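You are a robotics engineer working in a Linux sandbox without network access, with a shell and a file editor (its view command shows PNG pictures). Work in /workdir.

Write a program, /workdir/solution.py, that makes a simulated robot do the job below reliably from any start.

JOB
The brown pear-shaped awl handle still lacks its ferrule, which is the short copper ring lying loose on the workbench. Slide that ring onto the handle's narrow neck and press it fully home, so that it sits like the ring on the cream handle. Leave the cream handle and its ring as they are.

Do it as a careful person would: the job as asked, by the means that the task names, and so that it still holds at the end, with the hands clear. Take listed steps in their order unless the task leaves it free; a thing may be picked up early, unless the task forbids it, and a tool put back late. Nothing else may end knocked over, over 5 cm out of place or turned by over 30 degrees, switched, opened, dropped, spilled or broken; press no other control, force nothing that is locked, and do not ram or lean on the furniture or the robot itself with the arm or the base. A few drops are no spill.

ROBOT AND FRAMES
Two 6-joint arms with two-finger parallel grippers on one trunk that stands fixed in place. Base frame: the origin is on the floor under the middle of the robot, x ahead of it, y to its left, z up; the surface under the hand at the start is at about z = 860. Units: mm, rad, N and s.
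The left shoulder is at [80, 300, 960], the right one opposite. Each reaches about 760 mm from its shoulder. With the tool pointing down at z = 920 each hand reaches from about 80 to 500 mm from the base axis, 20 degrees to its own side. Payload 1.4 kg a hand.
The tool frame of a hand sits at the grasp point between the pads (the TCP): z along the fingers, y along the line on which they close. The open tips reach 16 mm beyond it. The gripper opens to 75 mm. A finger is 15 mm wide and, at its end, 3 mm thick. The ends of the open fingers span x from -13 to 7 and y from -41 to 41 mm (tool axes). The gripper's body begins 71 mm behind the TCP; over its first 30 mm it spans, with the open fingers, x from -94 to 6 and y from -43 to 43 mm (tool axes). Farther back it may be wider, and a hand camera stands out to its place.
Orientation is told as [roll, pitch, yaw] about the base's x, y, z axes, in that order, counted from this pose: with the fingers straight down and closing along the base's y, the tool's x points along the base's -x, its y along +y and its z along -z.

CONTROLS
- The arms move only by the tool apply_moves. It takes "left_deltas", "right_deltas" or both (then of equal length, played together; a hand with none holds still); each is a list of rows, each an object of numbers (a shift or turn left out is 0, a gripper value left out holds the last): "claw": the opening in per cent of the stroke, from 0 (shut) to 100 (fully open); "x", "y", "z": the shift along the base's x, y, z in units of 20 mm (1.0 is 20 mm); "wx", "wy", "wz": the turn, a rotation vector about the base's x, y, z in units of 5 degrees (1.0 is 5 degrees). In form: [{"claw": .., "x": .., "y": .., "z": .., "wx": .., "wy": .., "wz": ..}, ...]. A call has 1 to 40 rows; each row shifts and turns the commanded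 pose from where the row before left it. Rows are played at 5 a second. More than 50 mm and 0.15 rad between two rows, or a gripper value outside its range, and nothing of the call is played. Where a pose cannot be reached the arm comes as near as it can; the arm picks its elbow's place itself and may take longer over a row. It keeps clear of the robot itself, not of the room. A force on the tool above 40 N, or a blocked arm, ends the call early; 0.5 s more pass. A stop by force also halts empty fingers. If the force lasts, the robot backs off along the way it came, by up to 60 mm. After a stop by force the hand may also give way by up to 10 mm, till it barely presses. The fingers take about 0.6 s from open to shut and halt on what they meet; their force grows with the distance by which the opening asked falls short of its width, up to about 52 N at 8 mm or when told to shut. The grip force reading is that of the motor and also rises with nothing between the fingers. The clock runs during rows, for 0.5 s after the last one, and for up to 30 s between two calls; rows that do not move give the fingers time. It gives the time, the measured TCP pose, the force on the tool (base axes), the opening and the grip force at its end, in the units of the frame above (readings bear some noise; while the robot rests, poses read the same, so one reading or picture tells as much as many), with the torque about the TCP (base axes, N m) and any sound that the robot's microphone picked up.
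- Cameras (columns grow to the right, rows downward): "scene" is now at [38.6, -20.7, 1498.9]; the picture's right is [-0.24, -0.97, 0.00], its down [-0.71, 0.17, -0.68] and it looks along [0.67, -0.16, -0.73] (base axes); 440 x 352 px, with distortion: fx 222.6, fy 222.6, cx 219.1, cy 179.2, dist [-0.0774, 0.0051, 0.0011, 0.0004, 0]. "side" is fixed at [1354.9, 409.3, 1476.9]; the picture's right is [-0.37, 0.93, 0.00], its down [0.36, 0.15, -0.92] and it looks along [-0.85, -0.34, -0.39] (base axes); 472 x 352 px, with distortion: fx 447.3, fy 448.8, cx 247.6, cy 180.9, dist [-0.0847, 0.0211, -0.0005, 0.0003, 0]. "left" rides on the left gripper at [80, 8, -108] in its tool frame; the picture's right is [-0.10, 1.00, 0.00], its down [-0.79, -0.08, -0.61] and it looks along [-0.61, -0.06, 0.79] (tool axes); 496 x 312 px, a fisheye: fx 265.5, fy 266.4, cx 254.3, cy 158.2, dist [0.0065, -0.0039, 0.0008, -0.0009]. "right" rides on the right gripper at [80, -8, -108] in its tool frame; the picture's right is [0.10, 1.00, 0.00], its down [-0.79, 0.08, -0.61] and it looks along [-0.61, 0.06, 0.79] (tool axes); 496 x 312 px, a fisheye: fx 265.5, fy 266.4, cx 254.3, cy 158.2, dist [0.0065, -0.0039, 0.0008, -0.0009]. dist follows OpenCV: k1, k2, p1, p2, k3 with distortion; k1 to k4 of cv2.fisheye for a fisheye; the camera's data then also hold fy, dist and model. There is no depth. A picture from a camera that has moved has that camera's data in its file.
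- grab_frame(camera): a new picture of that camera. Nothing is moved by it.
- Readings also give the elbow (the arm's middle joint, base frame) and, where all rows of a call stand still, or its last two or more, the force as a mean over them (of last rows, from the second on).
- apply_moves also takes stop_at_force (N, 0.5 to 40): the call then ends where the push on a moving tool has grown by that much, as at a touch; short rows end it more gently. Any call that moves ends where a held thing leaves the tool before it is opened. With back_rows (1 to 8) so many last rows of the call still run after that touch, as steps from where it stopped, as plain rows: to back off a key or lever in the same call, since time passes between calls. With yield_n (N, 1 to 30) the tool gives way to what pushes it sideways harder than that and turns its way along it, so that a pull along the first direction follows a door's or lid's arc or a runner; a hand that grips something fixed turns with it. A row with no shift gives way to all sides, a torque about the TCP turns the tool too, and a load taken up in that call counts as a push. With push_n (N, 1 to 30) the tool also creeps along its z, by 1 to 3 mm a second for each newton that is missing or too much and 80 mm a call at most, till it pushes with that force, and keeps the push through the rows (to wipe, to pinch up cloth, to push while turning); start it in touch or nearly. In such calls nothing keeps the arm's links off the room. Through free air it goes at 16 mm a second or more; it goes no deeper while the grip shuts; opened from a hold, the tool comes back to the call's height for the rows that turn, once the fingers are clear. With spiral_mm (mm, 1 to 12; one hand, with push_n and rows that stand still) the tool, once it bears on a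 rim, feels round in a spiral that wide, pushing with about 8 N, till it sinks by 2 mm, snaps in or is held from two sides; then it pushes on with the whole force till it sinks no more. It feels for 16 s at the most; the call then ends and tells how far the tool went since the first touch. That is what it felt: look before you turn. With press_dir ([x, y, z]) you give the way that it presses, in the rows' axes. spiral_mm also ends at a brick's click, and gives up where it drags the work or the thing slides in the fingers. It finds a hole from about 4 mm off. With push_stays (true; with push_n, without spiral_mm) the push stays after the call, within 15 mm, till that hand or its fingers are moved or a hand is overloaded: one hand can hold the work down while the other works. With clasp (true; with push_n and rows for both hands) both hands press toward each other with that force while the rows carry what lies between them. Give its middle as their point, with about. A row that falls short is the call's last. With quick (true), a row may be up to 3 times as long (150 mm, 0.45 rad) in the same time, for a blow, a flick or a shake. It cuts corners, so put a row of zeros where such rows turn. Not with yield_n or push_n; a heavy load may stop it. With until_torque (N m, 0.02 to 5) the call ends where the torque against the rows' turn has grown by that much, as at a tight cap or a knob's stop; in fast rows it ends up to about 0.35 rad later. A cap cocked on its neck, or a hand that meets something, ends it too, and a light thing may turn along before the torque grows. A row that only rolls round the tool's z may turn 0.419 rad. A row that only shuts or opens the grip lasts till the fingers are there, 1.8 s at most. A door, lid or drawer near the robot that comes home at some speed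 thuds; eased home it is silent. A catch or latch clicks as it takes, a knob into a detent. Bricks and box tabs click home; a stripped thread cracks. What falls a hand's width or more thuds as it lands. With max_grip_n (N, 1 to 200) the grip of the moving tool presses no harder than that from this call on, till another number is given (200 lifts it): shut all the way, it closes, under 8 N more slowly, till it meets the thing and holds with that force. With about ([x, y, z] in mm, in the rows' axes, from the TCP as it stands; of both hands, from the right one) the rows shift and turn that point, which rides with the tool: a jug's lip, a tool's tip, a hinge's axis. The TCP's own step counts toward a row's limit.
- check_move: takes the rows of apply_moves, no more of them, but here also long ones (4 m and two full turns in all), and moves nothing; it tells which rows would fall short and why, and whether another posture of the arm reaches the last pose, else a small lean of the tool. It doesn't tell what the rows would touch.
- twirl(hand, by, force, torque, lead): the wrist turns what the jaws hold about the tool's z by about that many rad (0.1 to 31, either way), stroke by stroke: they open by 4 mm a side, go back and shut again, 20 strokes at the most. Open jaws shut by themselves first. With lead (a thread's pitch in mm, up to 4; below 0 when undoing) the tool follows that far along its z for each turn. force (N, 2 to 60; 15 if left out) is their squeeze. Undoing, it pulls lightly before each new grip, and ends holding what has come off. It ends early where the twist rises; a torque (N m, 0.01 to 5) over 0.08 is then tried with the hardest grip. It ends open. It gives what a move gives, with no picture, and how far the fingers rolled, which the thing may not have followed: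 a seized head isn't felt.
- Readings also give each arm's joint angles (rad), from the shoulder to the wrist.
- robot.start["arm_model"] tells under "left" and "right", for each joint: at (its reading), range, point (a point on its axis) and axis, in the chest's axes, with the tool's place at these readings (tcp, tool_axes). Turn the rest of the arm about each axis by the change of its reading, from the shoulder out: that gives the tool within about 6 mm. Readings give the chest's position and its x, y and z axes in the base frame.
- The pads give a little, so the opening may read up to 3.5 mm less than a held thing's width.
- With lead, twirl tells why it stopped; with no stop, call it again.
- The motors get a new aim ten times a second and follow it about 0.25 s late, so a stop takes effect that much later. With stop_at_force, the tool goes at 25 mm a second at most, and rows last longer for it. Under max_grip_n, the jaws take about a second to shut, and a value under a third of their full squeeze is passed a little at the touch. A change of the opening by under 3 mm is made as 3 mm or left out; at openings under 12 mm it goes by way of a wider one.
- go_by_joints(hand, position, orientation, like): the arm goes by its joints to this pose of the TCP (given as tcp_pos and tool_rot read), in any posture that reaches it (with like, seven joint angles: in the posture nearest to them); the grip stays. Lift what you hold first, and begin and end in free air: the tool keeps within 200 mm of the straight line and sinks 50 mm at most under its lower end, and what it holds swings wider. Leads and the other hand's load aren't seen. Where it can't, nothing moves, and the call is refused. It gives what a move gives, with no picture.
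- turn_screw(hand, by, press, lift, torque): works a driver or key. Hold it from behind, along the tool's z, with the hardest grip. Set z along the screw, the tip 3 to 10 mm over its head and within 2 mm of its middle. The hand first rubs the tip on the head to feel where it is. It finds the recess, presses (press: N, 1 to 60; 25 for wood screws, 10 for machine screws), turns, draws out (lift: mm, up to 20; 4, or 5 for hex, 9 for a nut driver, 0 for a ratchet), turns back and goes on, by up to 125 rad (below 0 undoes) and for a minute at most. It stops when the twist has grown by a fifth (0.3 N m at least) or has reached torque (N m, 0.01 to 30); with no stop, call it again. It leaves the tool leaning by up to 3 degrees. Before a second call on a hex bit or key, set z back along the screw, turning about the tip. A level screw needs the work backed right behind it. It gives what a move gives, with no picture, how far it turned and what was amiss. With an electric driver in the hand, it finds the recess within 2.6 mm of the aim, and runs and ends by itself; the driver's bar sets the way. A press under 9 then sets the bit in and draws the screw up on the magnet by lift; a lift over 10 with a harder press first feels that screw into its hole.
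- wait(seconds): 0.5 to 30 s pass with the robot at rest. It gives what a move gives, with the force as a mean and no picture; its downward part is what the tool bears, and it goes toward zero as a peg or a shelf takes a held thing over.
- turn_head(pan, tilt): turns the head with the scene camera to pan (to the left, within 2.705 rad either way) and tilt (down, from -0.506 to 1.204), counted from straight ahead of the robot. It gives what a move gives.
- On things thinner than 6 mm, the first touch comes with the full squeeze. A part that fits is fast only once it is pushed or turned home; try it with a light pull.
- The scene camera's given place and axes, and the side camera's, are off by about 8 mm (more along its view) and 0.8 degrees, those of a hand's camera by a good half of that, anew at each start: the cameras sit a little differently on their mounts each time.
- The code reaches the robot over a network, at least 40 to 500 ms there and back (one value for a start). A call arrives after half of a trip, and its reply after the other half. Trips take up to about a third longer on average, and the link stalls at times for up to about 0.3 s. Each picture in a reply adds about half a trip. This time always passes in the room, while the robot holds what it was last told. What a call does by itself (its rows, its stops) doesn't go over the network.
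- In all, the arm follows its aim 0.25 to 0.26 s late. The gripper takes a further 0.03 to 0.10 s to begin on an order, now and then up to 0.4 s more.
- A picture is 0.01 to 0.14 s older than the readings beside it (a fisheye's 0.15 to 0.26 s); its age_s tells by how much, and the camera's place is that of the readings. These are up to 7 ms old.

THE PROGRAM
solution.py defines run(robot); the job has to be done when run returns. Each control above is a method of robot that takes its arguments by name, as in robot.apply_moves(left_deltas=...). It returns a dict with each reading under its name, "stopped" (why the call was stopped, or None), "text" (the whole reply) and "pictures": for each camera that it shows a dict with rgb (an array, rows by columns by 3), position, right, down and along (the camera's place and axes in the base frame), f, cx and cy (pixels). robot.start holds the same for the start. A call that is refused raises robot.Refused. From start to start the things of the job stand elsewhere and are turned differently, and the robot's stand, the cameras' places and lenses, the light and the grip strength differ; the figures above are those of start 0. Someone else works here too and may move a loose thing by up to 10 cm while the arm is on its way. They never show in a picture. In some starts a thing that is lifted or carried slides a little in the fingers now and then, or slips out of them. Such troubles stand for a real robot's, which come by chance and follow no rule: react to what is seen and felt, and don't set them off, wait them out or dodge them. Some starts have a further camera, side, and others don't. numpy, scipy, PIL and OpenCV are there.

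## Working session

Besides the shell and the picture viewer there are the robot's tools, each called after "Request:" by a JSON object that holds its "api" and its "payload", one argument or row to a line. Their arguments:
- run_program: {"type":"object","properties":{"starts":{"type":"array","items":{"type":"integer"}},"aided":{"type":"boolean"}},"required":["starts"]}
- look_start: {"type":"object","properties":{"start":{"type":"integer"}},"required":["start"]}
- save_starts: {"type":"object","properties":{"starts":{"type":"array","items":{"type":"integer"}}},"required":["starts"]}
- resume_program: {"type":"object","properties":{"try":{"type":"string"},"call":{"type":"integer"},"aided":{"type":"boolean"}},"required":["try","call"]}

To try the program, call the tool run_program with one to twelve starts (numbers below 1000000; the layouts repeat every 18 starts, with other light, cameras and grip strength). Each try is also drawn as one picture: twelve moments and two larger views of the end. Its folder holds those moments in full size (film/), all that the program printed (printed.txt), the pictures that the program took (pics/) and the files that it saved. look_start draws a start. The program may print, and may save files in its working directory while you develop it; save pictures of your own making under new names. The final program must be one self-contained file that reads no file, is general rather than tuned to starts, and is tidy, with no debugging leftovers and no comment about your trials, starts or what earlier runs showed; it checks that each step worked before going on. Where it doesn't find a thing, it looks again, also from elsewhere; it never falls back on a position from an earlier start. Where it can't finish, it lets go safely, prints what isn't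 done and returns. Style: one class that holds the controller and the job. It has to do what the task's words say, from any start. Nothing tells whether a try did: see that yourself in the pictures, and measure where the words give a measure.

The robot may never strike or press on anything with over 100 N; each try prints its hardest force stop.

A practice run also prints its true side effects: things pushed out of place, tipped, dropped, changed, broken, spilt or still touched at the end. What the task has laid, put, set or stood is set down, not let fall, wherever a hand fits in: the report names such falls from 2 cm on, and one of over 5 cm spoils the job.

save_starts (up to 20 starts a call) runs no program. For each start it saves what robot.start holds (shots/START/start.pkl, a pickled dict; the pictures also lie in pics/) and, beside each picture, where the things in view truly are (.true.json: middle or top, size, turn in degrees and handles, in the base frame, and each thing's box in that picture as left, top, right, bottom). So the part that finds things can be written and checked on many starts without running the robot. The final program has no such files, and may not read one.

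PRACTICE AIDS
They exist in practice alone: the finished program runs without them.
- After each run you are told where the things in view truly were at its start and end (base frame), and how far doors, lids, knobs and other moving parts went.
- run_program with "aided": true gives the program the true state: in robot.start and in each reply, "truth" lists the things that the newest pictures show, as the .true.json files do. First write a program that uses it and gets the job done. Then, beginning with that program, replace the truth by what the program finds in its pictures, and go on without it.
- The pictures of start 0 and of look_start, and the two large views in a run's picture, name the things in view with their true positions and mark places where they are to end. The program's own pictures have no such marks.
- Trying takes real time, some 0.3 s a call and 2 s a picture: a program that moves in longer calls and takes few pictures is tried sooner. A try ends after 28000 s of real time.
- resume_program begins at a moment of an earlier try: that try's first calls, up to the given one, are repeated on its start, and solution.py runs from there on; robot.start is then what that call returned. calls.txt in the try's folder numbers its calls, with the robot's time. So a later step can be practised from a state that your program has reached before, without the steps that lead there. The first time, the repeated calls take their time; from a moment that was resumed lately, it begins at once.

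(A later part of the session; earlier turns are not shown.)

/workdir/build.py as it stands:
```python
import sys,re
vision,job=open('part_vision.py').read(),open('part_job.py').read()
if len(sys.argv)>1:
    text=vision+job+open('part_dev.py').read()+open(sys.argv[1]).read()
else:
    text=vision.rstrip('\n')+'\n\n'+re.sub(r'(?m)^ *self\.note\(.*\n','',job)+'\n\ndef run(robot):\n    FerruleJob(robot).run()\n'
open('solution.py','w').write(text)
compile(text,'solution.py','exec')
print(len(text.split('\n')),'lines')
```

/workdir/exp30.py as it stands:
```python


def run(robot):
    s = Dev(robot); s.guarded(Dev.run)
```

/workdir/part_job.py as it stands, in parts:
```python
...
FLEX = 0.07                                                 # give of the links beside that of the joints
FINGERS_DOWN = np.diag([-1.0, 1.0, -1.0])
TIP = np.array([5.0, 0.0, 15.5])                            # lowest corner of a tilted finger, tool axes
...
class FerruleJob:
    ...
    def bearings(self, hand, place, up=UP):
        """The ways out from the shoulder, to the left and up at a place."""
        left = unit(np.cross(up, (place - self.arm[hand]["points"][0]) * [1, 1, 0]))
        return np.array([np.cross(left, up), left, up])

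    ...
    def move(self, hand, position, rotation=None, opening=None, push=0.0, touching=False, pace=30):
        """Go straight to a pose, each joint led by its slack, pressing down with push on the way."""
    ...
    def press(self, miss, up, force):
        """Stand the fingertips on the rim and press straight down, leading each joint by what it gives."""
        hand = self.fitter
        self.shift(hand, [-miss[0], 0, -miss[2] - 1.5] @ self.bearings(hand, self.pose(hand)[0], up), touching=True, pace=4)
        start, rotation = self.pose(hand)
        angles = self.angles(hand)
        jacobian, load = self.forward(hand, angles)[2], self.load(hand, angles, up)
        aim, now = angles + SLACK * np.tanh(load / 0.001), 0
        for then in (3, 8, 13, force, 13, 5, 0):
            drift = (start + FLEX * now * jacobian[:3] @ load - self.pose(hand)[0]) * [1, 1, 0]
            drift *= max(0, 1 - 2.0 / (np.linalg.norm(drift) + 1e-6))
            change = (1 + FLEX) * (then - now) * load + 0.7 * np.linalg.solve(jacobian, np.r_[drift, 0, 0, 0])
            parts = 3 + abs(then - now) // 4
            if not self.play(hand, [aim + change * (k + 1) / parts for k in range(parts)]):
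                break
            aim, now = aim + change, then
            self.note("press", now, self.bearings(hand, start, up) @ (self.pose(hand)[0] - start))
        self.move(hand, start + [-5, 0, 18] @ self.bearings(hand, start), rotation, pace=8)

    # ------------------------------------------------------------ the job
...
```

Request:
{"api": "run_program", "payload": {
  "starts": [42,44,19,43,46,50,51],
  "aided": true
}}

```text
start 42: the program ran to its end; ended at 172 s after 122 calls; force stops 0; side effects: none; picture: runs/029_start42/film.png
truly, at the start (base frame, mm): walnut awl handle middle [527.0, 64.0, 900.0], turned 6.0 degrees; caliper slider middle [505.0, -351.0, 864.0], slid to -0.0 (shut 0.0, open 120.0); sliding caliper middle [554.0, -314.0, 863.0], turned 45.0 degrees; half-inch copper pipe middle [580.0, -361.0, 868.0], turned -134.0 degrees; steel awl shaft middle [636.0, -381.0, 862.0], turned -45.0 degrees; copper ferrule middle [552.0, -57.0, 867.0], turned -135.0 degrees; paint brush middle [583.0, -548.0, 868.0], turned -45.0 degrees; pencil middle [686.0, -233.0, 864.0], turned -50.0 degrees; steel awl shaft middle [672.0, -417.0, 862.0], turned 140.0 degrees
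truly, at the end (base frame, mm): walnut awl handle middle [526.0, 62.0, 900.0], turned -4.0 degrees; caliper slider middle [505.0, -351.0, 864.0], slid to -0.0 (shut 0.0, open 120.0); sliding caliper middle [554.0, -314.0, 863.0], turned 45.0 degrees; half-inch copper pipe middle [580.0, -361.0, 868.0], turned -134.0 degrees; copper ferrule middle [526.0, 62.0, 933.0], turned -122.0 degrees; steel awl shaft middle [636.0, -381.0, 862.0], turned -45.0 degrees; pencil middle [686.0, -233.0, 864.0], turned -50.0 degrees; steel awl shaft middle [672.0, -417.0, 862.0], turned 140.0 degrees; cherry blank middle [742.0, -184.0, 880.0], turned -48.0 degrees; paint brush middle [583.0, -548.0, 868.0], turned -45.0 degrees; wooden mallet middle [781.0, -477.0, 890.0], turned -135.0 degrees; copper ferrule middle [849.0, -297.0, 933.0], turned -135.0 degrees; maple blank middle [792.0, -127.0, 880.0], turned -43.0 degrees; maple awl handle middle [849.0, -297.0, 900.0], turned -135.0 degrees
truly, parts that move: caliper slider slides from 0 (shut) to 120 (open) mm: -0 at the start, -0 to -0 on the way, -0 at the end
The ring is pressed home.
G 8/4:-9 r0.2 G

start 44: the program ran to its end; ended at 169 s after 120 calls; force stops 0; side effects: none; picture: runs/029_start44/film.png
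truly, at the start (base frame, mm): walnut awl handle middle [675.0, -12.0, 900.0], turned 101.0 degrees; caliper slider middle [505.0, -351.0, 864.0], slid to -0.0 (shut 0.0, open 120.0); sliding caliper middle [554.0, -314.0, 863.0], turned 45.0 degrees; half-inch copper pipe middle [580.0, -361.0, 868.0], turned -134.0 degrees; steel awl shaft middle [636.0, -381.0, 862.0], turned -45.0 degrees; copper ferrule middle [552.0, -57.0, 867.0], turned -135.0 degrees; pencil middle [686.0, -233.0, 864.0], turned -50.0 degrees; steel awl shaft middle [672.0, -417.0, 862.0], turned 140.0 degrees; paint brush middle [583.0, -548.0, 868.0], turned -45.0 degrees; cherry blank middle [742.0, -184.0, 880.0], turned -48.0 degrees; wooden mallet middle [781.0, -477.0, 890.0], turned -135.0 degrees; maple blank middle [792.0, -127.0, 880.0], turned -43.0 degrees
truly, at the end (base frame, mm): walnut awl handle middle [678.0, -12.0, 900.0], turned 107.0 degrees; caliper slider middle [505.0, -351.0, 864.0], slid to -0.0 (shut 0.0, open 120.0); sliding caliper middle [554.0, -314.0, 863.0], turned 45.0 degrees; half-inch copper pipe middle [580.0, -361.0, 868.0], turned -134.0 degrees; steel awl shaft middle [636.0, -381.0, 862.0], turned -45.0 degrees; pencil middle [686.0, -233.0, 864.0], turned -50.0 degrees; steel awl shaft middle [672.0, -417.0, 862.0], turned 140.0 degrees; cherry blank middle [742.0, -184.0, 880.0], turned -48.0 degrees; paint brush middle [583.0, -548.0, 868.0], turned -45.0 degrees; copper ferrule middle [678.0, -12.0, 933.0], turned -125.0 degrees; wooden mallet middle [781.0, -477.0, 890.0], turned -135.0 degrees; copper ferrule middle [849.0, -297.0, 933.0], turned -135.0 degrees; maple blank middle [792.0, -127.0, 880.0], turned -43.0 degrees; maple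 awl handle middle [849.0, -297.0, 900.0], turned -135.0 degrees
truly, parts that move: caliper slider slides from 0 (shut) to 120 (open) mm: -0 at the start, -0 to -0 on the way, -0 at the end
The ring is pressed home.
G 8/4:-11 r0.3 G

start 19: the program ran to its end; ended at 228 s after 152 calls; force stops 0; side effects: none; picture: runs/029_start19/film.png
truly, at the start (base frame, mm): walnut awl handle middle [639.0, 102.0, 900.0], turned -87.0 degrees; caliper slider middle [505.0, -351.0, 864.0], slid to -0.0 (shut 0.0, open 120.0); sliding caliper middle [554.0, -314.0, 863.0], turned 45.0 degrees; half-inch copper pipe middle [580.0, -361.0, 868.0], turned -134.0 degrees; steel awl shaft middle [636.0, -381.0, 862.0], turned -45.0 degrees; copper ferrule middle [552.0, -57.0, 867.0], turned -135.0 degrees; pencil middle [686.0, -233.0, 864.0], turned -50.0 degrees; steel awl shaft middle [672.0, -417.0, 862.0], turned 140.0 degrees; paint brush middle [583.0, -548.0, 868.0], turned -45.0 degrees; cherry blank middle [742.0, -184.0, 880.0], turned -48.0 degrees; wooden mallet middle [781.0, -477.0, 890.0], turned -135.0 degrees; maple blank middle [792.0, -127.0, 880.0], turned -43.0 degrees
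truly, at the end (base frame, mm): walnut awl handle middle [643.0, 97.0, 900.0], turned -88.0 degrees; caliper slider middle [505.0, -351.0, 864.0], slid to -0.0 (shut 0.0, open 120.0); sliding caliper middle [554.0, -314.0, 863.0], turned 45.0 degrees; half-inch copper pipe middle [580.0, -361.0, 868.0], turned -134.0 degrees; steel awl shaft middle [636.0, -381.0, 862.0], turned -45.0 degrees; copper ferrule middle [643.0, 97.0, 933.0], turned -119.0 degrees; pencil middle [686.0, -233.0, 864.0], turned -50.0 degrees; steel awl shaft middle [672.0, -417.0, 862.0], turned 140.0 degrees; cherry blank middle [742.0, -184.0, 880.0], turned -48.0 degrees; paint brush middle [583.0, -548.0, 868.0], turned -45.0 degrees; wooden mallet middle [781.0, -477.0, 890.0], turned -135.0 degrees; copper ferrule middle [849.0, -297.0, 933.0], turned -135.0 degrees; maple blank middle [792.0, -127.0, 880.0], turned -43.0 degrees; maple awl handle middle [849.0, -297.0, 900.0], turned -135.0 degrees
truly, parts that move: caliper slider slides from 0 (shut) to 120 (open) mm: -0 at the start, -0 to -0 on the way, -0 at the end
The ring is pressed home.
G 8/4:-8 r0.3 G G G

start 43: the program ran to its end; ended at 85 s after 63 calls; force stops 0; side effects: none; picture: runs/029_start43/film.png
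truly, at the start (base frame, mm): walnut awl handle middle [470.0, 42.0, 900.0], turned 167.0 degrees; caliper slider middle [606.0, -291.0, 864.0], slid to -0.0 (shut 0.0, open 120.0); sliding caliper middle [614.0, -230.0, 863.0], turned 90.0 degrees; copper ferrule middle [430.0, -50.0, 867.0], turned -90.0 degrees; half-inch copper pipe middle [665.0, -245.0, 868.0], turned -89.0 degrees; speed dial middle [582.0, 544.0, 967.0], turned to 0.0 degrees (shut 0.0, open 270.0); spindle gouge middle [761.0, 287.0, 877.0], turned -1.0 degrees; pencil middle [650.0, -80.0, 864.0], turned -5.0 degrees; steel awl shaft middle [719.0, -220.0, 862.0], turned 0.0 degrees; maple blank middle [650.0, 70.0, 880.0], turned 2.0 degrees; lathe switch middle [587.0, 592.0, 965.0], turned to -16.0 degrees (shut -16.0, open 16.0); parting tool middle [761.0, 219.0, 877.0], turned 1.0 degrees; roughing gouge middle [761.0, 355.0, 877.0], turned 2.0 degrees; steel awl shaft middle [770.0, -220.0, 862.0], turned -175.0 degrees; cherry blank middle [655.0, -5.0, 880.0], turned -3.0 degrees; round-nose scraper middle [761.0, 151.0, 877.0], turned -2.0 degrees
truly, at the end (base frame, mm): walnut awl handle middle [469.0, 40.0, 900.0], turned 166.0 degrees; caliper slider middle [606.0, -291.0, 864.0], slid to -0.0 (shut 0.0, open 120.0); sliding caliper middle [614.0, -230.0, 863.0], turned 90.0 degrees; copper ferrule middle [469.0, 40.0, 933.0], turned -85.0 degrees; half-inch copper pipe middle [665.0, -245.0, 868.0], turned -89.0 degrees; speed dial middle [582.0, 544.0, 967.0], turned to 0.0 degrees (shut 0.0, open 270.0); spindle gouge middle [761.0, 287.0, 877.0], turned -1.0 degrees; steel awl shaft middle [719.0, -220.0, 862.0], turned 0.0 degrees; maple blank middle [650.0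, 70.0, 880.0], turned 2.0 degrees; pencil middle [650.0, -80.0, 864.0], turned -5.0 degrees; lathe switch middle [587.0, 592.0, 965.0], turned to -16.0 degrees (shut -16.0, open 16.0); parting tool middle [761.0, 219.0, 877.0], turned 1.0 degrees; roughing gouge middle [761.0, 355.0, 877.0], turned 2.0 degrees; steel awl shaft middle [770.0, -220.0, 862.0], turned -175.0 degrees; cherry blank middle [655.0, -5.0, 880.0], turned -3.0 degrees; round-nose scraper middle [761.0, 151.0, 877.0], turned -2.0 degrees
truly, parts that move: caliper slider slides from 0 (shut) to 120 (open) mm: -0 at the start, -0 to -0 on the way, -0 at the end; speed dial turns from 0 (shut) to 270 (open) degrees: 0 at the start, 0 to 0 on the way, 0 at the end; lathe switch turns from -16 (shut) to 16 (open) degrees: -16 at the start, -16 to -16 on the way, -16 at the end
The ring is pressed home.
8/4:-12 STOP(press_home@58) r0.3

start 46: the program ran to its end; ended at 198 s after 135 calls; force stops 0; side effects: none; picture: runs/029_start46/film.png
truly, at the start (base frame, mm): walnut awl handle middle [489.0, 62.0, 900.0], turned 56.0 degrees; copper ferrule middle [530.0, -50.0, 867.0], turned -90.0 degrees; caliper slider middle [706.0, -291.0, 864.0], slid to -0.0 (shut 0.0, open 120.0); sliding caliper middle [714.0, -230.0, 863.0], turned 90.0 degrees; half-inch copper pipe middle [765.0, -245.0, 868.0], turned -89.0 degrees; speed dial middle [682.0, 544.0, 967.0], turned to 0.0 degrees (shut 0.0, open 270.0); pencil middle [750.0, -80.0, 864.0], turned -5.0 degrees; lathe switch middle [687.0, 592.0, 965.0], turned to -16.0 degrees (shut -16.0, open 16.0); maple blank middle [750.0, 70.0, 880.0], turned 2.0 degrees; steel awl shaft middle [819.0, -220.0, 862.0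], turned 0.0 degrees; spindle gouge middle [861.0, 287.0, 877.0], turned -1.0 degrees
truly, at the end (base frame, mm): walnut awl handle middle [493.0, 59.0, 900.0], turned 49.0 degrees; copper ferrule middle [493.0, 59.0, 933.0], turned -77.0 degrees; sliding caliper middle [714.0, -230.0, 863.0], turned 90.0 degrees; caliper slider middle [706.0, -291.0, 864.0], slid to -0.0 (shut 0.0, open 120.0); speed dial middle [682.0, 544.0, 967.0], turned to 0.0 degrees (shut 0.0, open 270.0); half-inch copper pipe middle [765.0, -245.0, 868.0], turned -89.0 degrees; lathe switch middle [687.0, 592.0, 965.0], turned to -16.0 degrees (shut -16.0, open 16.0); maple blank middle [750.0, 70.0, 880.0], turned 2.0 degrees; pencil middle [750.0, -80.0, 864.0], turned -5.0 degrees; spindle gouge middle [861.0, 287.0, 877.0], turned -1.0 degrees; steel awl shaft middle [819.0, -220.0, 862.0], turned 0.0 degrees; parting tool middle [861.0, 219.0, 877.0], turned 1.0 degrees
truly, parts that move: caliper slider slides from 0 (shut) to 120 (open) mm: -0 at the start, -0 to -0 on the way, -0 at the end; speed dial turns from 0 (shut) to 270 (open) degrees: 0 at the start, 0 to 0 on the way, 0 at the end; lathe switch turns from -16 (shut) to 16 (open) degrees: -16 at the start, -16 to -16 on the way, -16 at the end
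The ring is pressed home.
G 8/4:0 9/6:-8 r0.3 G

start 50: the program ran to its end; ended at 169 s after 127 calls; force stops 0; side effects: none; picture: runs/029_start50/film.png
truly, at the start (base frame, mm): walnut awl handle middle [605.0, 35.0, 900.0], turned 153.0 degrees; caliper slider middle [505.0, -351.0, 864.0], slid to -0.0 (shut 0.0, open 120.0); sliding caliper middle [554.0, -314.0, 863.0], turned 45.0 degrees; half-inch copper pipe middle [580.0, -361.0, 868.0], turned -134.0 degrees; copper ferrule middle [552.0, -57.0, 867.0], turned -135.0 degrees; paint brush middle [583.0, -548.0, 868.0], turned -45.0 degrees; pencil middle [686.0, -233.0, 864.0], turned -50.0 degrees; steel awl shaft middle [672.0, -417.0, 862.0], turned 140.0 degrees; cherry blank middle [742.0, -184.0, 880.0], turned -48.0 degrees
truly, at the end (base frame, mm): walnut awl handle middle [604.0, 28.0, 900.0], turned 164.0 degrees; sliding caliper middle [554.0, -314.0, 863.0], turned 45.0 degrees; caliper slider middle [505.0, -351.0, 864.0], slid to -0.0 (shut 0.0, open 120.0); half-inch copper pipe middle [580.0, -361.0, 868.0], turned -134.0 degrees; steel awl shaft middle [636.0, -381.0, 862.0], turned -45.0 degrees; pencil middle [686.0, -233.0, 864.0], turned -50.0 degrees; copper ferrule middle [604.0, 28.0, 933.0], turned -116.0 degrees; steel awl shaft middle [672.0, -417.0, 862.0], turned 140.0 degrees; cherry blank middle [742.0, -184.0, 880.0], turned -48.0 degrees; paint brush middle [583.0, -548.0, 868.0], turned -45.0 degrees; maple blank middle [792.0, -127.0, 880.0], turned -43.0 degrees; wooden mallet middle [781.0, -477.0, 890.0], turned -135.0 degrees; copper ferrule middle [849.0, -297.0, 933.0], turned -135.0 degrees; maple awl handle middle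 [849.0, -297.0, 900.0], turned -135.0 degrees
truly, parts that move: caliper slider slides from 0 (shut) to 120 (open) mm: -0 at the start, -0 to -0 on the way, -0 at the end
The ring is pressed home.
G 8/4:-9 r1.5 STOP(press_home@95) r0.3 G

start 51: the program ran to its end; ended at 181 s after 112 calls; force stops 0; side effects: none; picture: runs/029_start51/film.png
truly, at the start (base frame, mm): walnut awl handle middle [617.0, -24.0, 900.0], turned -131.0 degrees; caliper slider middle [505.0, -351.0, 864.0], slid to -0.0 (shut 0.0, open 120.0); sliding caliper middle [554.0, -314.0, 863.0], turned 45.0 degrees; half-inch copper pipe middle [580.0, -361.0, 868.0], turned -134.0 degrees; copper ferrule middle [552.0, -57.0, 867.0], turned -135.0 degrees; pencil middle [686.0, -233.0, 864.0], turned -50.0 degrees; steel awl shaft middle [672.0, -417.0, 862.0], turned 140.0 degrees; paint brush middle [583.0, -548.0, 868.0], turned -45.0 degrees; cherry blank middle [742.0, -184.0, 880.0], turned -48.0 degrees; wooden mallet middle [781.0, -477.0, 890.0], turned -135.0 degrees; maple blank middle [792.0, -127.0, 880.0], turned -43.0 degrees; maple awl handle middle [849.0, -297.0, 900.0], turned -135.0 degrees
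truly, at the end (base frame, mm): walnut awl handle middle [617.0, -22.0, 900.0], turned -126.0 degrees; caliper slider middle [505.0, -351.0, 864.0], slid to -0.0 (shut 0.0, open 120.0); sliding caliper middle [554.0, -314.0, 863.0], turned 45.0 degrees; half-inch copper pipe middle [580.0, -361.0, 868.0], turned -134.0 degrees; steel awl shaft middle [636.0, -381.0, 862.0], turned -45.0 degrees; pencil middle [686.0, -233.0, 864.0], turned -50.0 degrees; steel awl shaft middle [672.0, -417.0, 862.0], turned 140.0 degrees; copper ferrule middle [617.0, -22.0, 933.0], turned -129.0 degrees; cherry blank middle [742.0, -184.0, 880.0], turned -48.0 degrees; paint brush middle [583.0, -548.0, 868.0], turned -45.0 degrees; wooden mallet middle [781.0, -477.0, 890.0], turned -135.0 degrees; copper ferrule middle [849.0, -297.0, 933.0], turned -135.0 degrees; maple blank middle [792.0, -127.0, 880.0], turned -43.0 degrees; maple awl handle middle [849.0, -297.0, 900.0], turned -135.0 degrees
truly, parts that move: caliper slider slides from 0 (shut) to 120 (open) mm: -0 at the start, -0 to -0 on the way, -0 at the end
The ring is pressed home.
G 8/4:-10 r0.3 G
```

```bash
cd /workdir && grep -B6 -A6 "STOP stopped" runs/029_start43/log.txt runs/029_start50/log.txt | cut -d/ -f3- | cut -c1-260; echo; grep -E "gripped|carried|lowered|carry_handle" runs/029_start19/log.txt runs/029_start42/log.txt runs/029_start44/log.txt| cut -d/ -f2- | cut -c1-200
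```

```text
log.txt-53 handle [468.7  36.2 858.2] [1.2 0.2] 0.27 true [469.  40. 900.] 0
log.txt-53 over [-1.8 -0.1  2.5] true [  0.   0. -13.] [469.  40. 900.] 0 0
log.txt-54    mv right [ 1.8  0.1 -4. ] err [1.  0.3 2.4]  r 526 z 954 w 11.5
log.txt-55 press 3 [-0.5  0.6 -0.7]
log.txt-56 press 8 [-1.1  0.3 -2.1]
log.txt-57 press 13 [-2.2  0.6 -3.6]
log.txt:58 STOP stopped in row 7 (right hand): the arm was blocked (hand on something outside); the commanded pose is now the measured one ['heard: snap'] {'heard': 'snap'}
log.txt-59    mv right [-7.7 -1.1 19.3] err [ -9.   -1.  -14.2] [0.  3.4 0. ] r 523 z 974 w 11.2
log.txt-60    mv right [13.3  0.3 17.2] err [ 0.7  1.1 -9.2] [0.  1.1 0.3] r 527 z 977 w 11.2
log.txt-61 handle [467.   36.3 860.3] [1.7 0.3] 0.26 true [469.  40. 900.] 0
log.txt-61 recess 0.34 true [  0.   0. -14.] [469.  40. 900.] 0 0
log.txt-61 == end press_home None t 80.0
log.txt-61 trouble None
--
log.txt-90 handle [526.7 -62.9 869.5] [-3.7  0.9] 0.24 true [517. -71. 900.] 0
log.txt-90 over [ 1.3 -0.6  5.3] true [  0.   0. -13.] [517. -71. 900.] 0 0
log.txt-91    mv right [-1.  -0.2 -6.8] err [ 3.3 -0.7  4.9]  r 514 z 964 w 11.3
log.txt-92 press 3 [-0.2 -0.6 -1.9]
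log.txt-93 press 8 [-2.2 -0.1 -3.9]
log.txt-94 press 13 [-3.3  0.4 -6.4]
log.txt:95 STOP stopped in row 8 (right hand): the arm was blocked (hand on something outside); the commanded pose is now the measured one ['heard: snap'] {'heard': 'snap'}
log.txt-96    mv right [-12.3  -0.6  19.4] err [-14.    1.8 -20.6] [0.2 5.  0.2] r 513 z 987 w 11.3
log.txt-97    mv right [14.4  0.2 21.1] err [-1.8  1.1 -4.9] [-0.1  0.6  0.2] r 513 z 988 w 11.3
log.txt-98 handle [528.1 -62.2 869.2] [-3.7  0.9] 0.21 true [517. -71. 900.] 0
log.txt-98 recess 0.3 true [  0.   0. -14.] [517. -71. 900.] 0 0
log.txt-98 == end press_home None t 129.7
log.txt-98 trouble None

029_start19/log.txt:33 gripped 20.5
029_start19/log.txt:33 == carry_handle
029_start19/log.txt:35 carried -56.12 20.5 [641.8 102.  915.4] [638. 101. 909.] 2
029_start19/log.txt:37 carried -56.6 20.5 [608.   58.9 913. ] [605.  58. 906.] 2
029_start19/log.txt:39 carried -56.63 20.5 [575.6  16.2 914.8] [572.  14. 908.] 1
029_start19/log.txt:41 carried -56.44 20.5 [544.4 -25.3 915.7] [541. -29. 908.] 1
029_start19/log.txt:43 carried -56.39 20.5 [511.2 -69.2 917.8] [507. -73. 910.] 2
029_start19/log.txt:44 lowered -10.1 -0.2
029_start19/log.txt:45 lowered -0.7 -0.9
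029_start19/log.txt:49 == end carry_handle True t 73.1
029_start19/log.txt:100 gripped 20.2
029_start19/log.txt:100 == carry_handle
029_start19/log.txt:102 carried -58.23 20.2 [511.7 -72.6 915.5] [507. -79. 906.] 1
029_start19/log.txt:104 carried -58.54 20.2 [544.8 -29.  917.6] [541. -36. 908.] 0
029_start19/log.txt:106 carried -69.02 18.4 [575.6  13.9 919.6] [574.   7. 901.] 2
029_start19/log.txt:107 lowered -0.9 9.5
029_start19/log.txt:111 == end carry_handle False t 170.7
029_start19/log.txt:120 gripped 20.0
029_start19/log.txt:120 == carry_handle
029_start19/log.txt:122 carried -57.7 20.0 [577.9   5.8 914.4] [575.   2. 906.] 1
029_start19/log.txt:124 carried -65.36 18.9 [609.4  53.3 916.2] [606.  49. 901.] 1
029_start19/log.txt:125 lowered -1.5 6.6
029_start19/log.txt:129 == end carry_handle False t 195.0
029_start19/log.txt:138 gripped 20.0
029_start19/log.txt:138 == carry_handle
029_start19/log.txt:140 carried -56.68 20.0 [611.3  47.  912.4] [607.  46. 905.] 1
029_start19/log.txt:142 carried -56.64 20.0 [625.9  73.7 912.6] [621.  71. 906.] 0
029_start19/log.txt:144 carried -56.43 20.0 [641.5 100.3 914.4] [637.  98. 908.] 0
029_start19/log.txt:145 lowered -8.1 -0.2
029_start19/log.txt:146 lowered -0.3 -0.5
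029_start19/log.txt:150 == end carry_handle True t 223.1
029_start42/log.txt:31 gripped 20.2
029_start42/log.txt:31 == carry_handle
029_start42/log.txt:33 carried -56.28 20.2 [528.9  62.6 927.7] [526.  65. 908.] 1
029_start42/log.txt:35 carried -56.07 20.2 [523.3  15.6 928. ] [522.  19. 909.] 1
029_start42/log.txt:37 carried -56.1 20.2 [519.  -29.8 928.4] [518. -26. 909.] 1
029_start42/log.txt:39 carried -56.9 19.6 [514.7 -77.  929.6] [513. -72. 909.] 4
029_start42/log.txt:40 lowered -8.0 1.9
029_start42/log.txt:41 lowered -0.7 1.2
029_start42/log.txt:45 == end carry_handle True t 62.2
029_start42/log.txt:107 gripped 19.7
029_start42/log.txt:107 == carry_handle
029_start42/log.txt:109 carried -58.64 19.7 [511.  -73.3 929. ] [510. -71. 905.] 1
029_start42/log.txt:111 carried -58.53 19.7 [515.7 -27.8 929.7] [514. -27. 907.] 1
029_start42/log.txt:113 carried -58.91 19.0 [521.8  18.2 931.4] [519.  19. 908.] 2
029_start42/log.txt:115 carried -59.51 19.0 [526.5  62.2 931.9] [524.  63. 909.] 2
029_start42/log.txt:116 lowered -8.5 0.5
029_start42/log.txt:117 lowered -1.4 -0.9
029_start42/log.txt:121 == end carry_handle True t 168.5
029_start44/log.txt:38 gripped 19.2
029_start44/log.txt:38 == carry_handle
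029_start44/log.txt:40 carried -56.62 19.2 [679.  -13.7 921.4] [674. -13. 904.] 1
029_start44/log.txt:42 carried -56.54 19.2 [624.5 -33.9 921.2] [621. -30. 904.] 2
029_start44/log.txt:44 carried -56.2 19.2 [568.8 -55.5 923.7] [565. -52. 906.] 1
029_start44/log.txt:46 carried -56.04 19.2 [513.3 -74.3 924.6] [509. -71. 907.] 1
029_start44/log.txt:47 lowered -7.2 0.4
029_start44/log.txt:48 lowered -0.5 -0.1
029_start44/log.txt:52 == end carry_handle True t 71.7
029_start44/log.txt:104 gripped 19.4
029_start44/log.txt:104 == carry_handle
029_start44/log.txt:106 carried -56.56 19.4 [514.2 -75.6 922.8] [510. -75. 905.] 1
029_start44/log.txt:108 carried -56.03 19.4 [568.6 -52.3 923.8] [565. -51. 907.] 1
029_start44/log.txt:110 carried -56.54 19.4 [624.1 -32.3 926.1] [619. -32. 909.] 1
029_start44/log.txt:112 carried -56.73 19.4 [680.  -11.1 927. ] [675. -11. 910.] 0
029_start44/log.txt:113 lowered -10.1 -0.2
029_start44/log.txt:114 lowered -0.3 -0.5
029_start44/log.txt:118 == end carry_handle True t 163.4
```

```bash
cd /workdir && grep -c "arm was blocked" runs/02[1-9]_*/log.txt | grep -v ":0"; grep -h -B1 -A2 "arm was blocked" runs/02[1-8]_*/log.txt | cut -c1-200; grep -h -A5 "press 13 " runs/029_start42/log.txt runs/029_start51/log.txt| head -30 | cut -c1-200
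```

```text
runs/023_start19/log.txt:1
runs/023_start7/log.txt:1
runs/024_start18/log.txt:4
runs/025_start18/log.txt:8
runs/027_start47/log.txt:1
runs/028_start41/log.txt:1
runs/028_start45/log.txt:1
runs/028_start49/log.txt:1
runs/029_start43/log.txt:1
runs/029_start50/log.txt:1
151 press 25 [ -6.5   1.9 -18. ] [ 2.3 -0.  24. ] [-0.7 16.3 10.2 25.3  0.9 -0.6] true [  0.9  -0.4 -13. ] [535. -66. 900.] 0 0
152 STOP stopped in row 4 (right hand): the arm was blocked (hand on something outside); the commanded pose is now the measured one []
153    mv right [-6.8  0.2 18.4] err [-11.5   1.1 -11.9] [0.  3.4 0.1]
154 ring [527.9 -61.2 947.5] [-5.8  0.8] 0.9 0.18 true [535. -67. 933.] 0
--
124 press 25 [ -5.5  -0.  -15.1] [-2.9  0.3 24.5] [ 0.1 15.9 11.1 18.6 -0.5  0.3] true [  0.   0. -13.] [470.  41. 900.] 0 0
125 STOP stopped in row 4 (right hand): the arm was blocked (hand on something outside); the commanded pose is now the measured one []
126    mv right [-1.9 -0.5 18.4] err [ -9.3  -0.1 -11.7] [-0.2  3.  -0.1]
127 ring [467.4  34.4 927.5] [ 0.2 -0.6] 0.92 0.16 true [470.  41. 933.] 0
--
22 30 [ -6.1   1.  -10.8] [ 0.2 -0.2 30.8] [-0.3 18.3  9.4  8.   0.1 -0.1] [-75.1  -1.5 -91.9] 20.44
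23 STOP stopped in row 3 (right hand): the arm was blocked (hand on something outside); the commanded pose is now the measured one []
23 31 [0.8 1.1 0.3] [-0.   0.7  2. ] [-0.3 20.8 10.7  9.2  0.1 -0.3] [ -84.7   -1.6 -105.6] 23.3
23 t: 35.3
--
40 27 [ -7.2   0.7 -12.2] [-0.9 -0.  27.5] [-0.2 16.8 12.1 17.1 -0.   0.4] [-106.    -0.8 -100.6] 26.39
41 STOP stopped in row 4 (right hand): the arm was blocked (hand on something outside); the commanded pose is now the measured one []
41 28 [ 2.5 -0.1  0.1] [-0.3 -0.2  3.9] [ 0.  19.7 12.2 21.5  0.   0.2] [-120.2    0.1 -115.7] 30.6
41 t: 61.6
--
47 --- 560 40 [ 0.3  0.7  1.3  0.4  1.6 -0. ]
50 STOP stopped in row 4 (right hand): the arm was blocked (hand on something outside); the commanded pose is now the measured one []
50 t: 76.1
left_tcp_pos: [397.7, 299.6, 886.7]
--
57 --- 510 25 [ 0.4  0.7  1.2  0.7  1.6 -0. ]
61 STOP stopped in row 7 (right hand): the arm was blocked (hand on something outside); the commanded pose is now the measured one []
61 32 [-0.6  0.1 -0.3] [ 0.2 -0.3  4. ] [-0.1 22.5 13.9 22.1  0.1 -0. ] [-132.4   -0.2 -125.7] 33.46
61 t: 93.5
--
18 22 [-5.8  0.  -8.4] [ 1.1  0.2 24.6] [-0.  16.7  9.  19.7 -0.2  0.1] [ -99.2    0.1 -109.7] 26.01
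19 STOP stopped in row 4 (right hand): the arm was blocked (hand on something outside); the commanded pose is now the measured one []
19 24 [ 1.2 -0.6 -0.2] [0.5 1.4 3. ] [ 0.  18.2 12.2 21.9 -0.3  0.2] [-116.3    0.6 -125.2] 29.96
19 stopped in row 4 (right hand): the arm was blocked (hand on something outside); the commanded pose is now the measured one
20    mv right [-1.2  0.6 40.2] err [ -8.1   0.5 -16.4] [-0.   2.9  0. ]
21    mv right [-41.9  27.6   3.6] err [ 0.2  0.9 -0.8] [-0.1  0.1  0.1]
--
32 14 [-3.8  0.  -4.3] [ 0.8  0.  16.3] [ 0.  10.4  6.5 18.5  0.2  0.3] [-78.8   0.  -80.4] 20.27
33 STOP stopped in row 4 (right hand): the arm was blocked (hand on something outside); the commanded pose is now the measured one []
33 16 [4.7 0.2 3. ] [ 0.4 -0.   0.8] [ 0.  12.   8.  24.2  0.1  0.2] [-99.4  -0.2 -96. ] 25.33
33 stopped in row 4 (right hand): the arm was blocked (hand on something outside); the commanded pose is now the measured one
34    mv right [-4.7 -0.2 37. ] err [-8.3 -0.2 -9. ] [-0.   2.6  0.1]
35    mv right [ 58.3 -30.9  -2.9] err [-0.6 -0.6  0.2] [-0.1  0.4 -0.1]
--
46 14 [-3.7  1.  -4.8] [ 0.1  0.1 18.1] [-0.2 11.2  6.9 18.1 -0.   0.6] [-79.1  -1.1 -90.5] 20.7
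47 STOP stopped in row 4 (right hand): the arm was blocked (hand on something outside); the commanded pose is now the measured one []
47 16 [ 3.9 -0.   2.4] [0.4 0.7 1.1] [ 0.  13.2  7.9 23.9  0.1  0.8] [ -98.9   -0.1 -107.3] 25.79
47 stopped in row 4 (right hand): the arm was blocked (hand on something outside); the commanded pose is now the measured one
48    mv right [-3.9  0.  37.6] err [-8.4  0.7 -8.5] [-0.   2.5  0.1]
49    mv right [ 9.4 -1.6 -3.6] err [-2.  -0.3 -1.2] [0.1 0.1 0. ]
--
60 16 [-4.3  0.8 -5.1] [-0.1  0.3 19.3] [-0.1 12.8  7.  17.1  0.2  0.1] [-79.5  -0.9 -93. ] 21.16
61 STOP stopped in row 4 (right hand): the arm was blocked (hand on something outside); the commanded pose is now the measured one []
61 18 [2.7 0.7 1.9] [2.3 0.4 1.2] [-0.1 14.5  9.1 20.9  0.1  0.1] [ -97.5   -0.8 -108.7] 25.5
61 stopped in row 4 (right hand): the arm was blocked (hand on something outside); the commanded pose is now the measured one
62    mv right [-2.7 -0.7 38.1] err [-10.2  -0.5 -10.8] [ 0.2  2.4 -0.1]
--
121 press 13 [-1.7 -0.9 -3.9]
122 STOP stopped in row 8 (right hand): the arm was blocked (hand on something outside); the commanded pose is now the measured one ['heard: snap'] {'heard': 'snap'}
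123    mv right [-10.5   0.8  19.9] err [-13.6   0.3 -14.8] [-0.   4.   0.2] r 497 z 976 w 11.2
124 handle [510.7 -82.1 857.4] [0.9 1.2] 0.25 true [508. -81. 900.] 0
--
184 press 13 [-2.4  1.  -6.6]
185 STOP stopped in row 8 (right hand): the arm was blocked (hand on something outside); the commanded pose is now the measured one ['heard: snap'] {'heard': 'snap'}
186    mv right [-11.7  -2.1  21.1] err [-13.2   1.  -18.6] [-0.4  4.6  0.2] r 511 z 989 w 11.1
187 handle [490.7 -11.5 871.4] [-3.3  1.8] 0.19 true [477. -29. 902.] 14
--
182 press 13 [-1.   0.1 -3.8]
183 STOP stopped in row 7 (right hand): the arm was blocked (hand on something outside); the commanded pose is now the measured one ['heard: snap'] {'heard': 'snap'}
184    mv right [-8.  -0.2 21.8] err [ -8.9  -0.9 -12.7] [-0.2  3.2 -0.1] r 535 z 969 w 11.8
185 handle [544.4 -65.9 851.5] [3.1 1.3] 0.33 true [546. -57. 900.] 0
--
162 press 13 [-3.7 -1.6 -6.1]
163 STOP stopped in row 7 (left hand): the arm was blocked (hand on something outside); the commanded pose is now the measured one ['heard: snap'] {'heard': 'snap'}
164    mv left [-8.7  1.4 20.3] err [-10.9   0.9 -16.1] [-0.1  3.8 -0.1] r 528 z 983 w 11.0
165 handle [492.8 -20.5 868.2] [-0.3  0.9] 0.3 true [492. -17. 900.] 0
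89 press 13 [-3.5 -0.1 -5.6]
90 STOP None ['heard: snap'] {'heard': 'snap'}
90 press 26 [ -6.5   0.2 -17.1]
91 press 13 [-3.  -0.2 -6.6]
92 press 5 [-0.1 -0.1 -3.3]
93 press 0 [-2.  -0.8 -1.7]
94    mv right [-3.   0.8 19.7] err [ 0.6 -0.5  1.6] [-0.1  0.   0.1] r 508 z 979 w 11.2
95    mv right [-0.2  2.6 -1.6] err [0.4 0.2 0.7] [-0.2 -0.  -0.1] r 509 z 979 w 11.2
96 handle [514.2 -64.6 860.9] [ 0.9 -1.2] 0.23 true [513. -72. 900.] 0
--
79 press 13 [-2.9  0.1 -6. ]
80 STOP None ['heard: snap'] {'heard': 'snap'}
80 press 26 [ -6.5   1.2 -17.4]
81 press 13 [-2.9  0.5 -7.1]
82 press 5 [-1.5  0.2 -4.1]
83 press 0 [ 0.4  0.1 -1.8]
84    mv right [-5.5 -0.1 19.8] err [ 0.1  0.1 -0.8] [-0. -0. -0.] r 495 z 987 w 11.4
85    mv right [2.  1.  4.2] err [-0.6 -0.1 -0.6] [ 0.1 -0.3 -0. ] r 497 z 991 w 11.4
86 handle [511.9 -66.9 871.4] [-3.  -1.4] 0.3 true [506. -78. 900.] 0
```

```bash
cd /workdir && python3 - <<'EOF'
s=open('part_job.py').read()
a='''for k in range(parts)]):
                break
'''
b='''for k in range(parts)]):
                self.aim[hand] = self.aim[hand] + STOP_PUSH * load
                break
'''
assert a in s; s=s.replace(a,b)
a='''        self.move(hand, start + [-5, 0, 18] @ self.bearings(hand, start), rotation, pace=8)
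'''
b='''        self.move(hand, start + 22 * up, rotation, pace=8)
'''
assert a in s; s=s.replace(a,b)
a='''FINGERS_DOWN = '''
b='''STOP_PUSH = 3.0                                             # what is left of a hard push that was stopped
FINGERS_DOWN = '''
s=s.replace(a,b,1)
open('part_job.py','w').write(s)
EOF
python3 build.py exp30.py
```

```text
1232 lines
```

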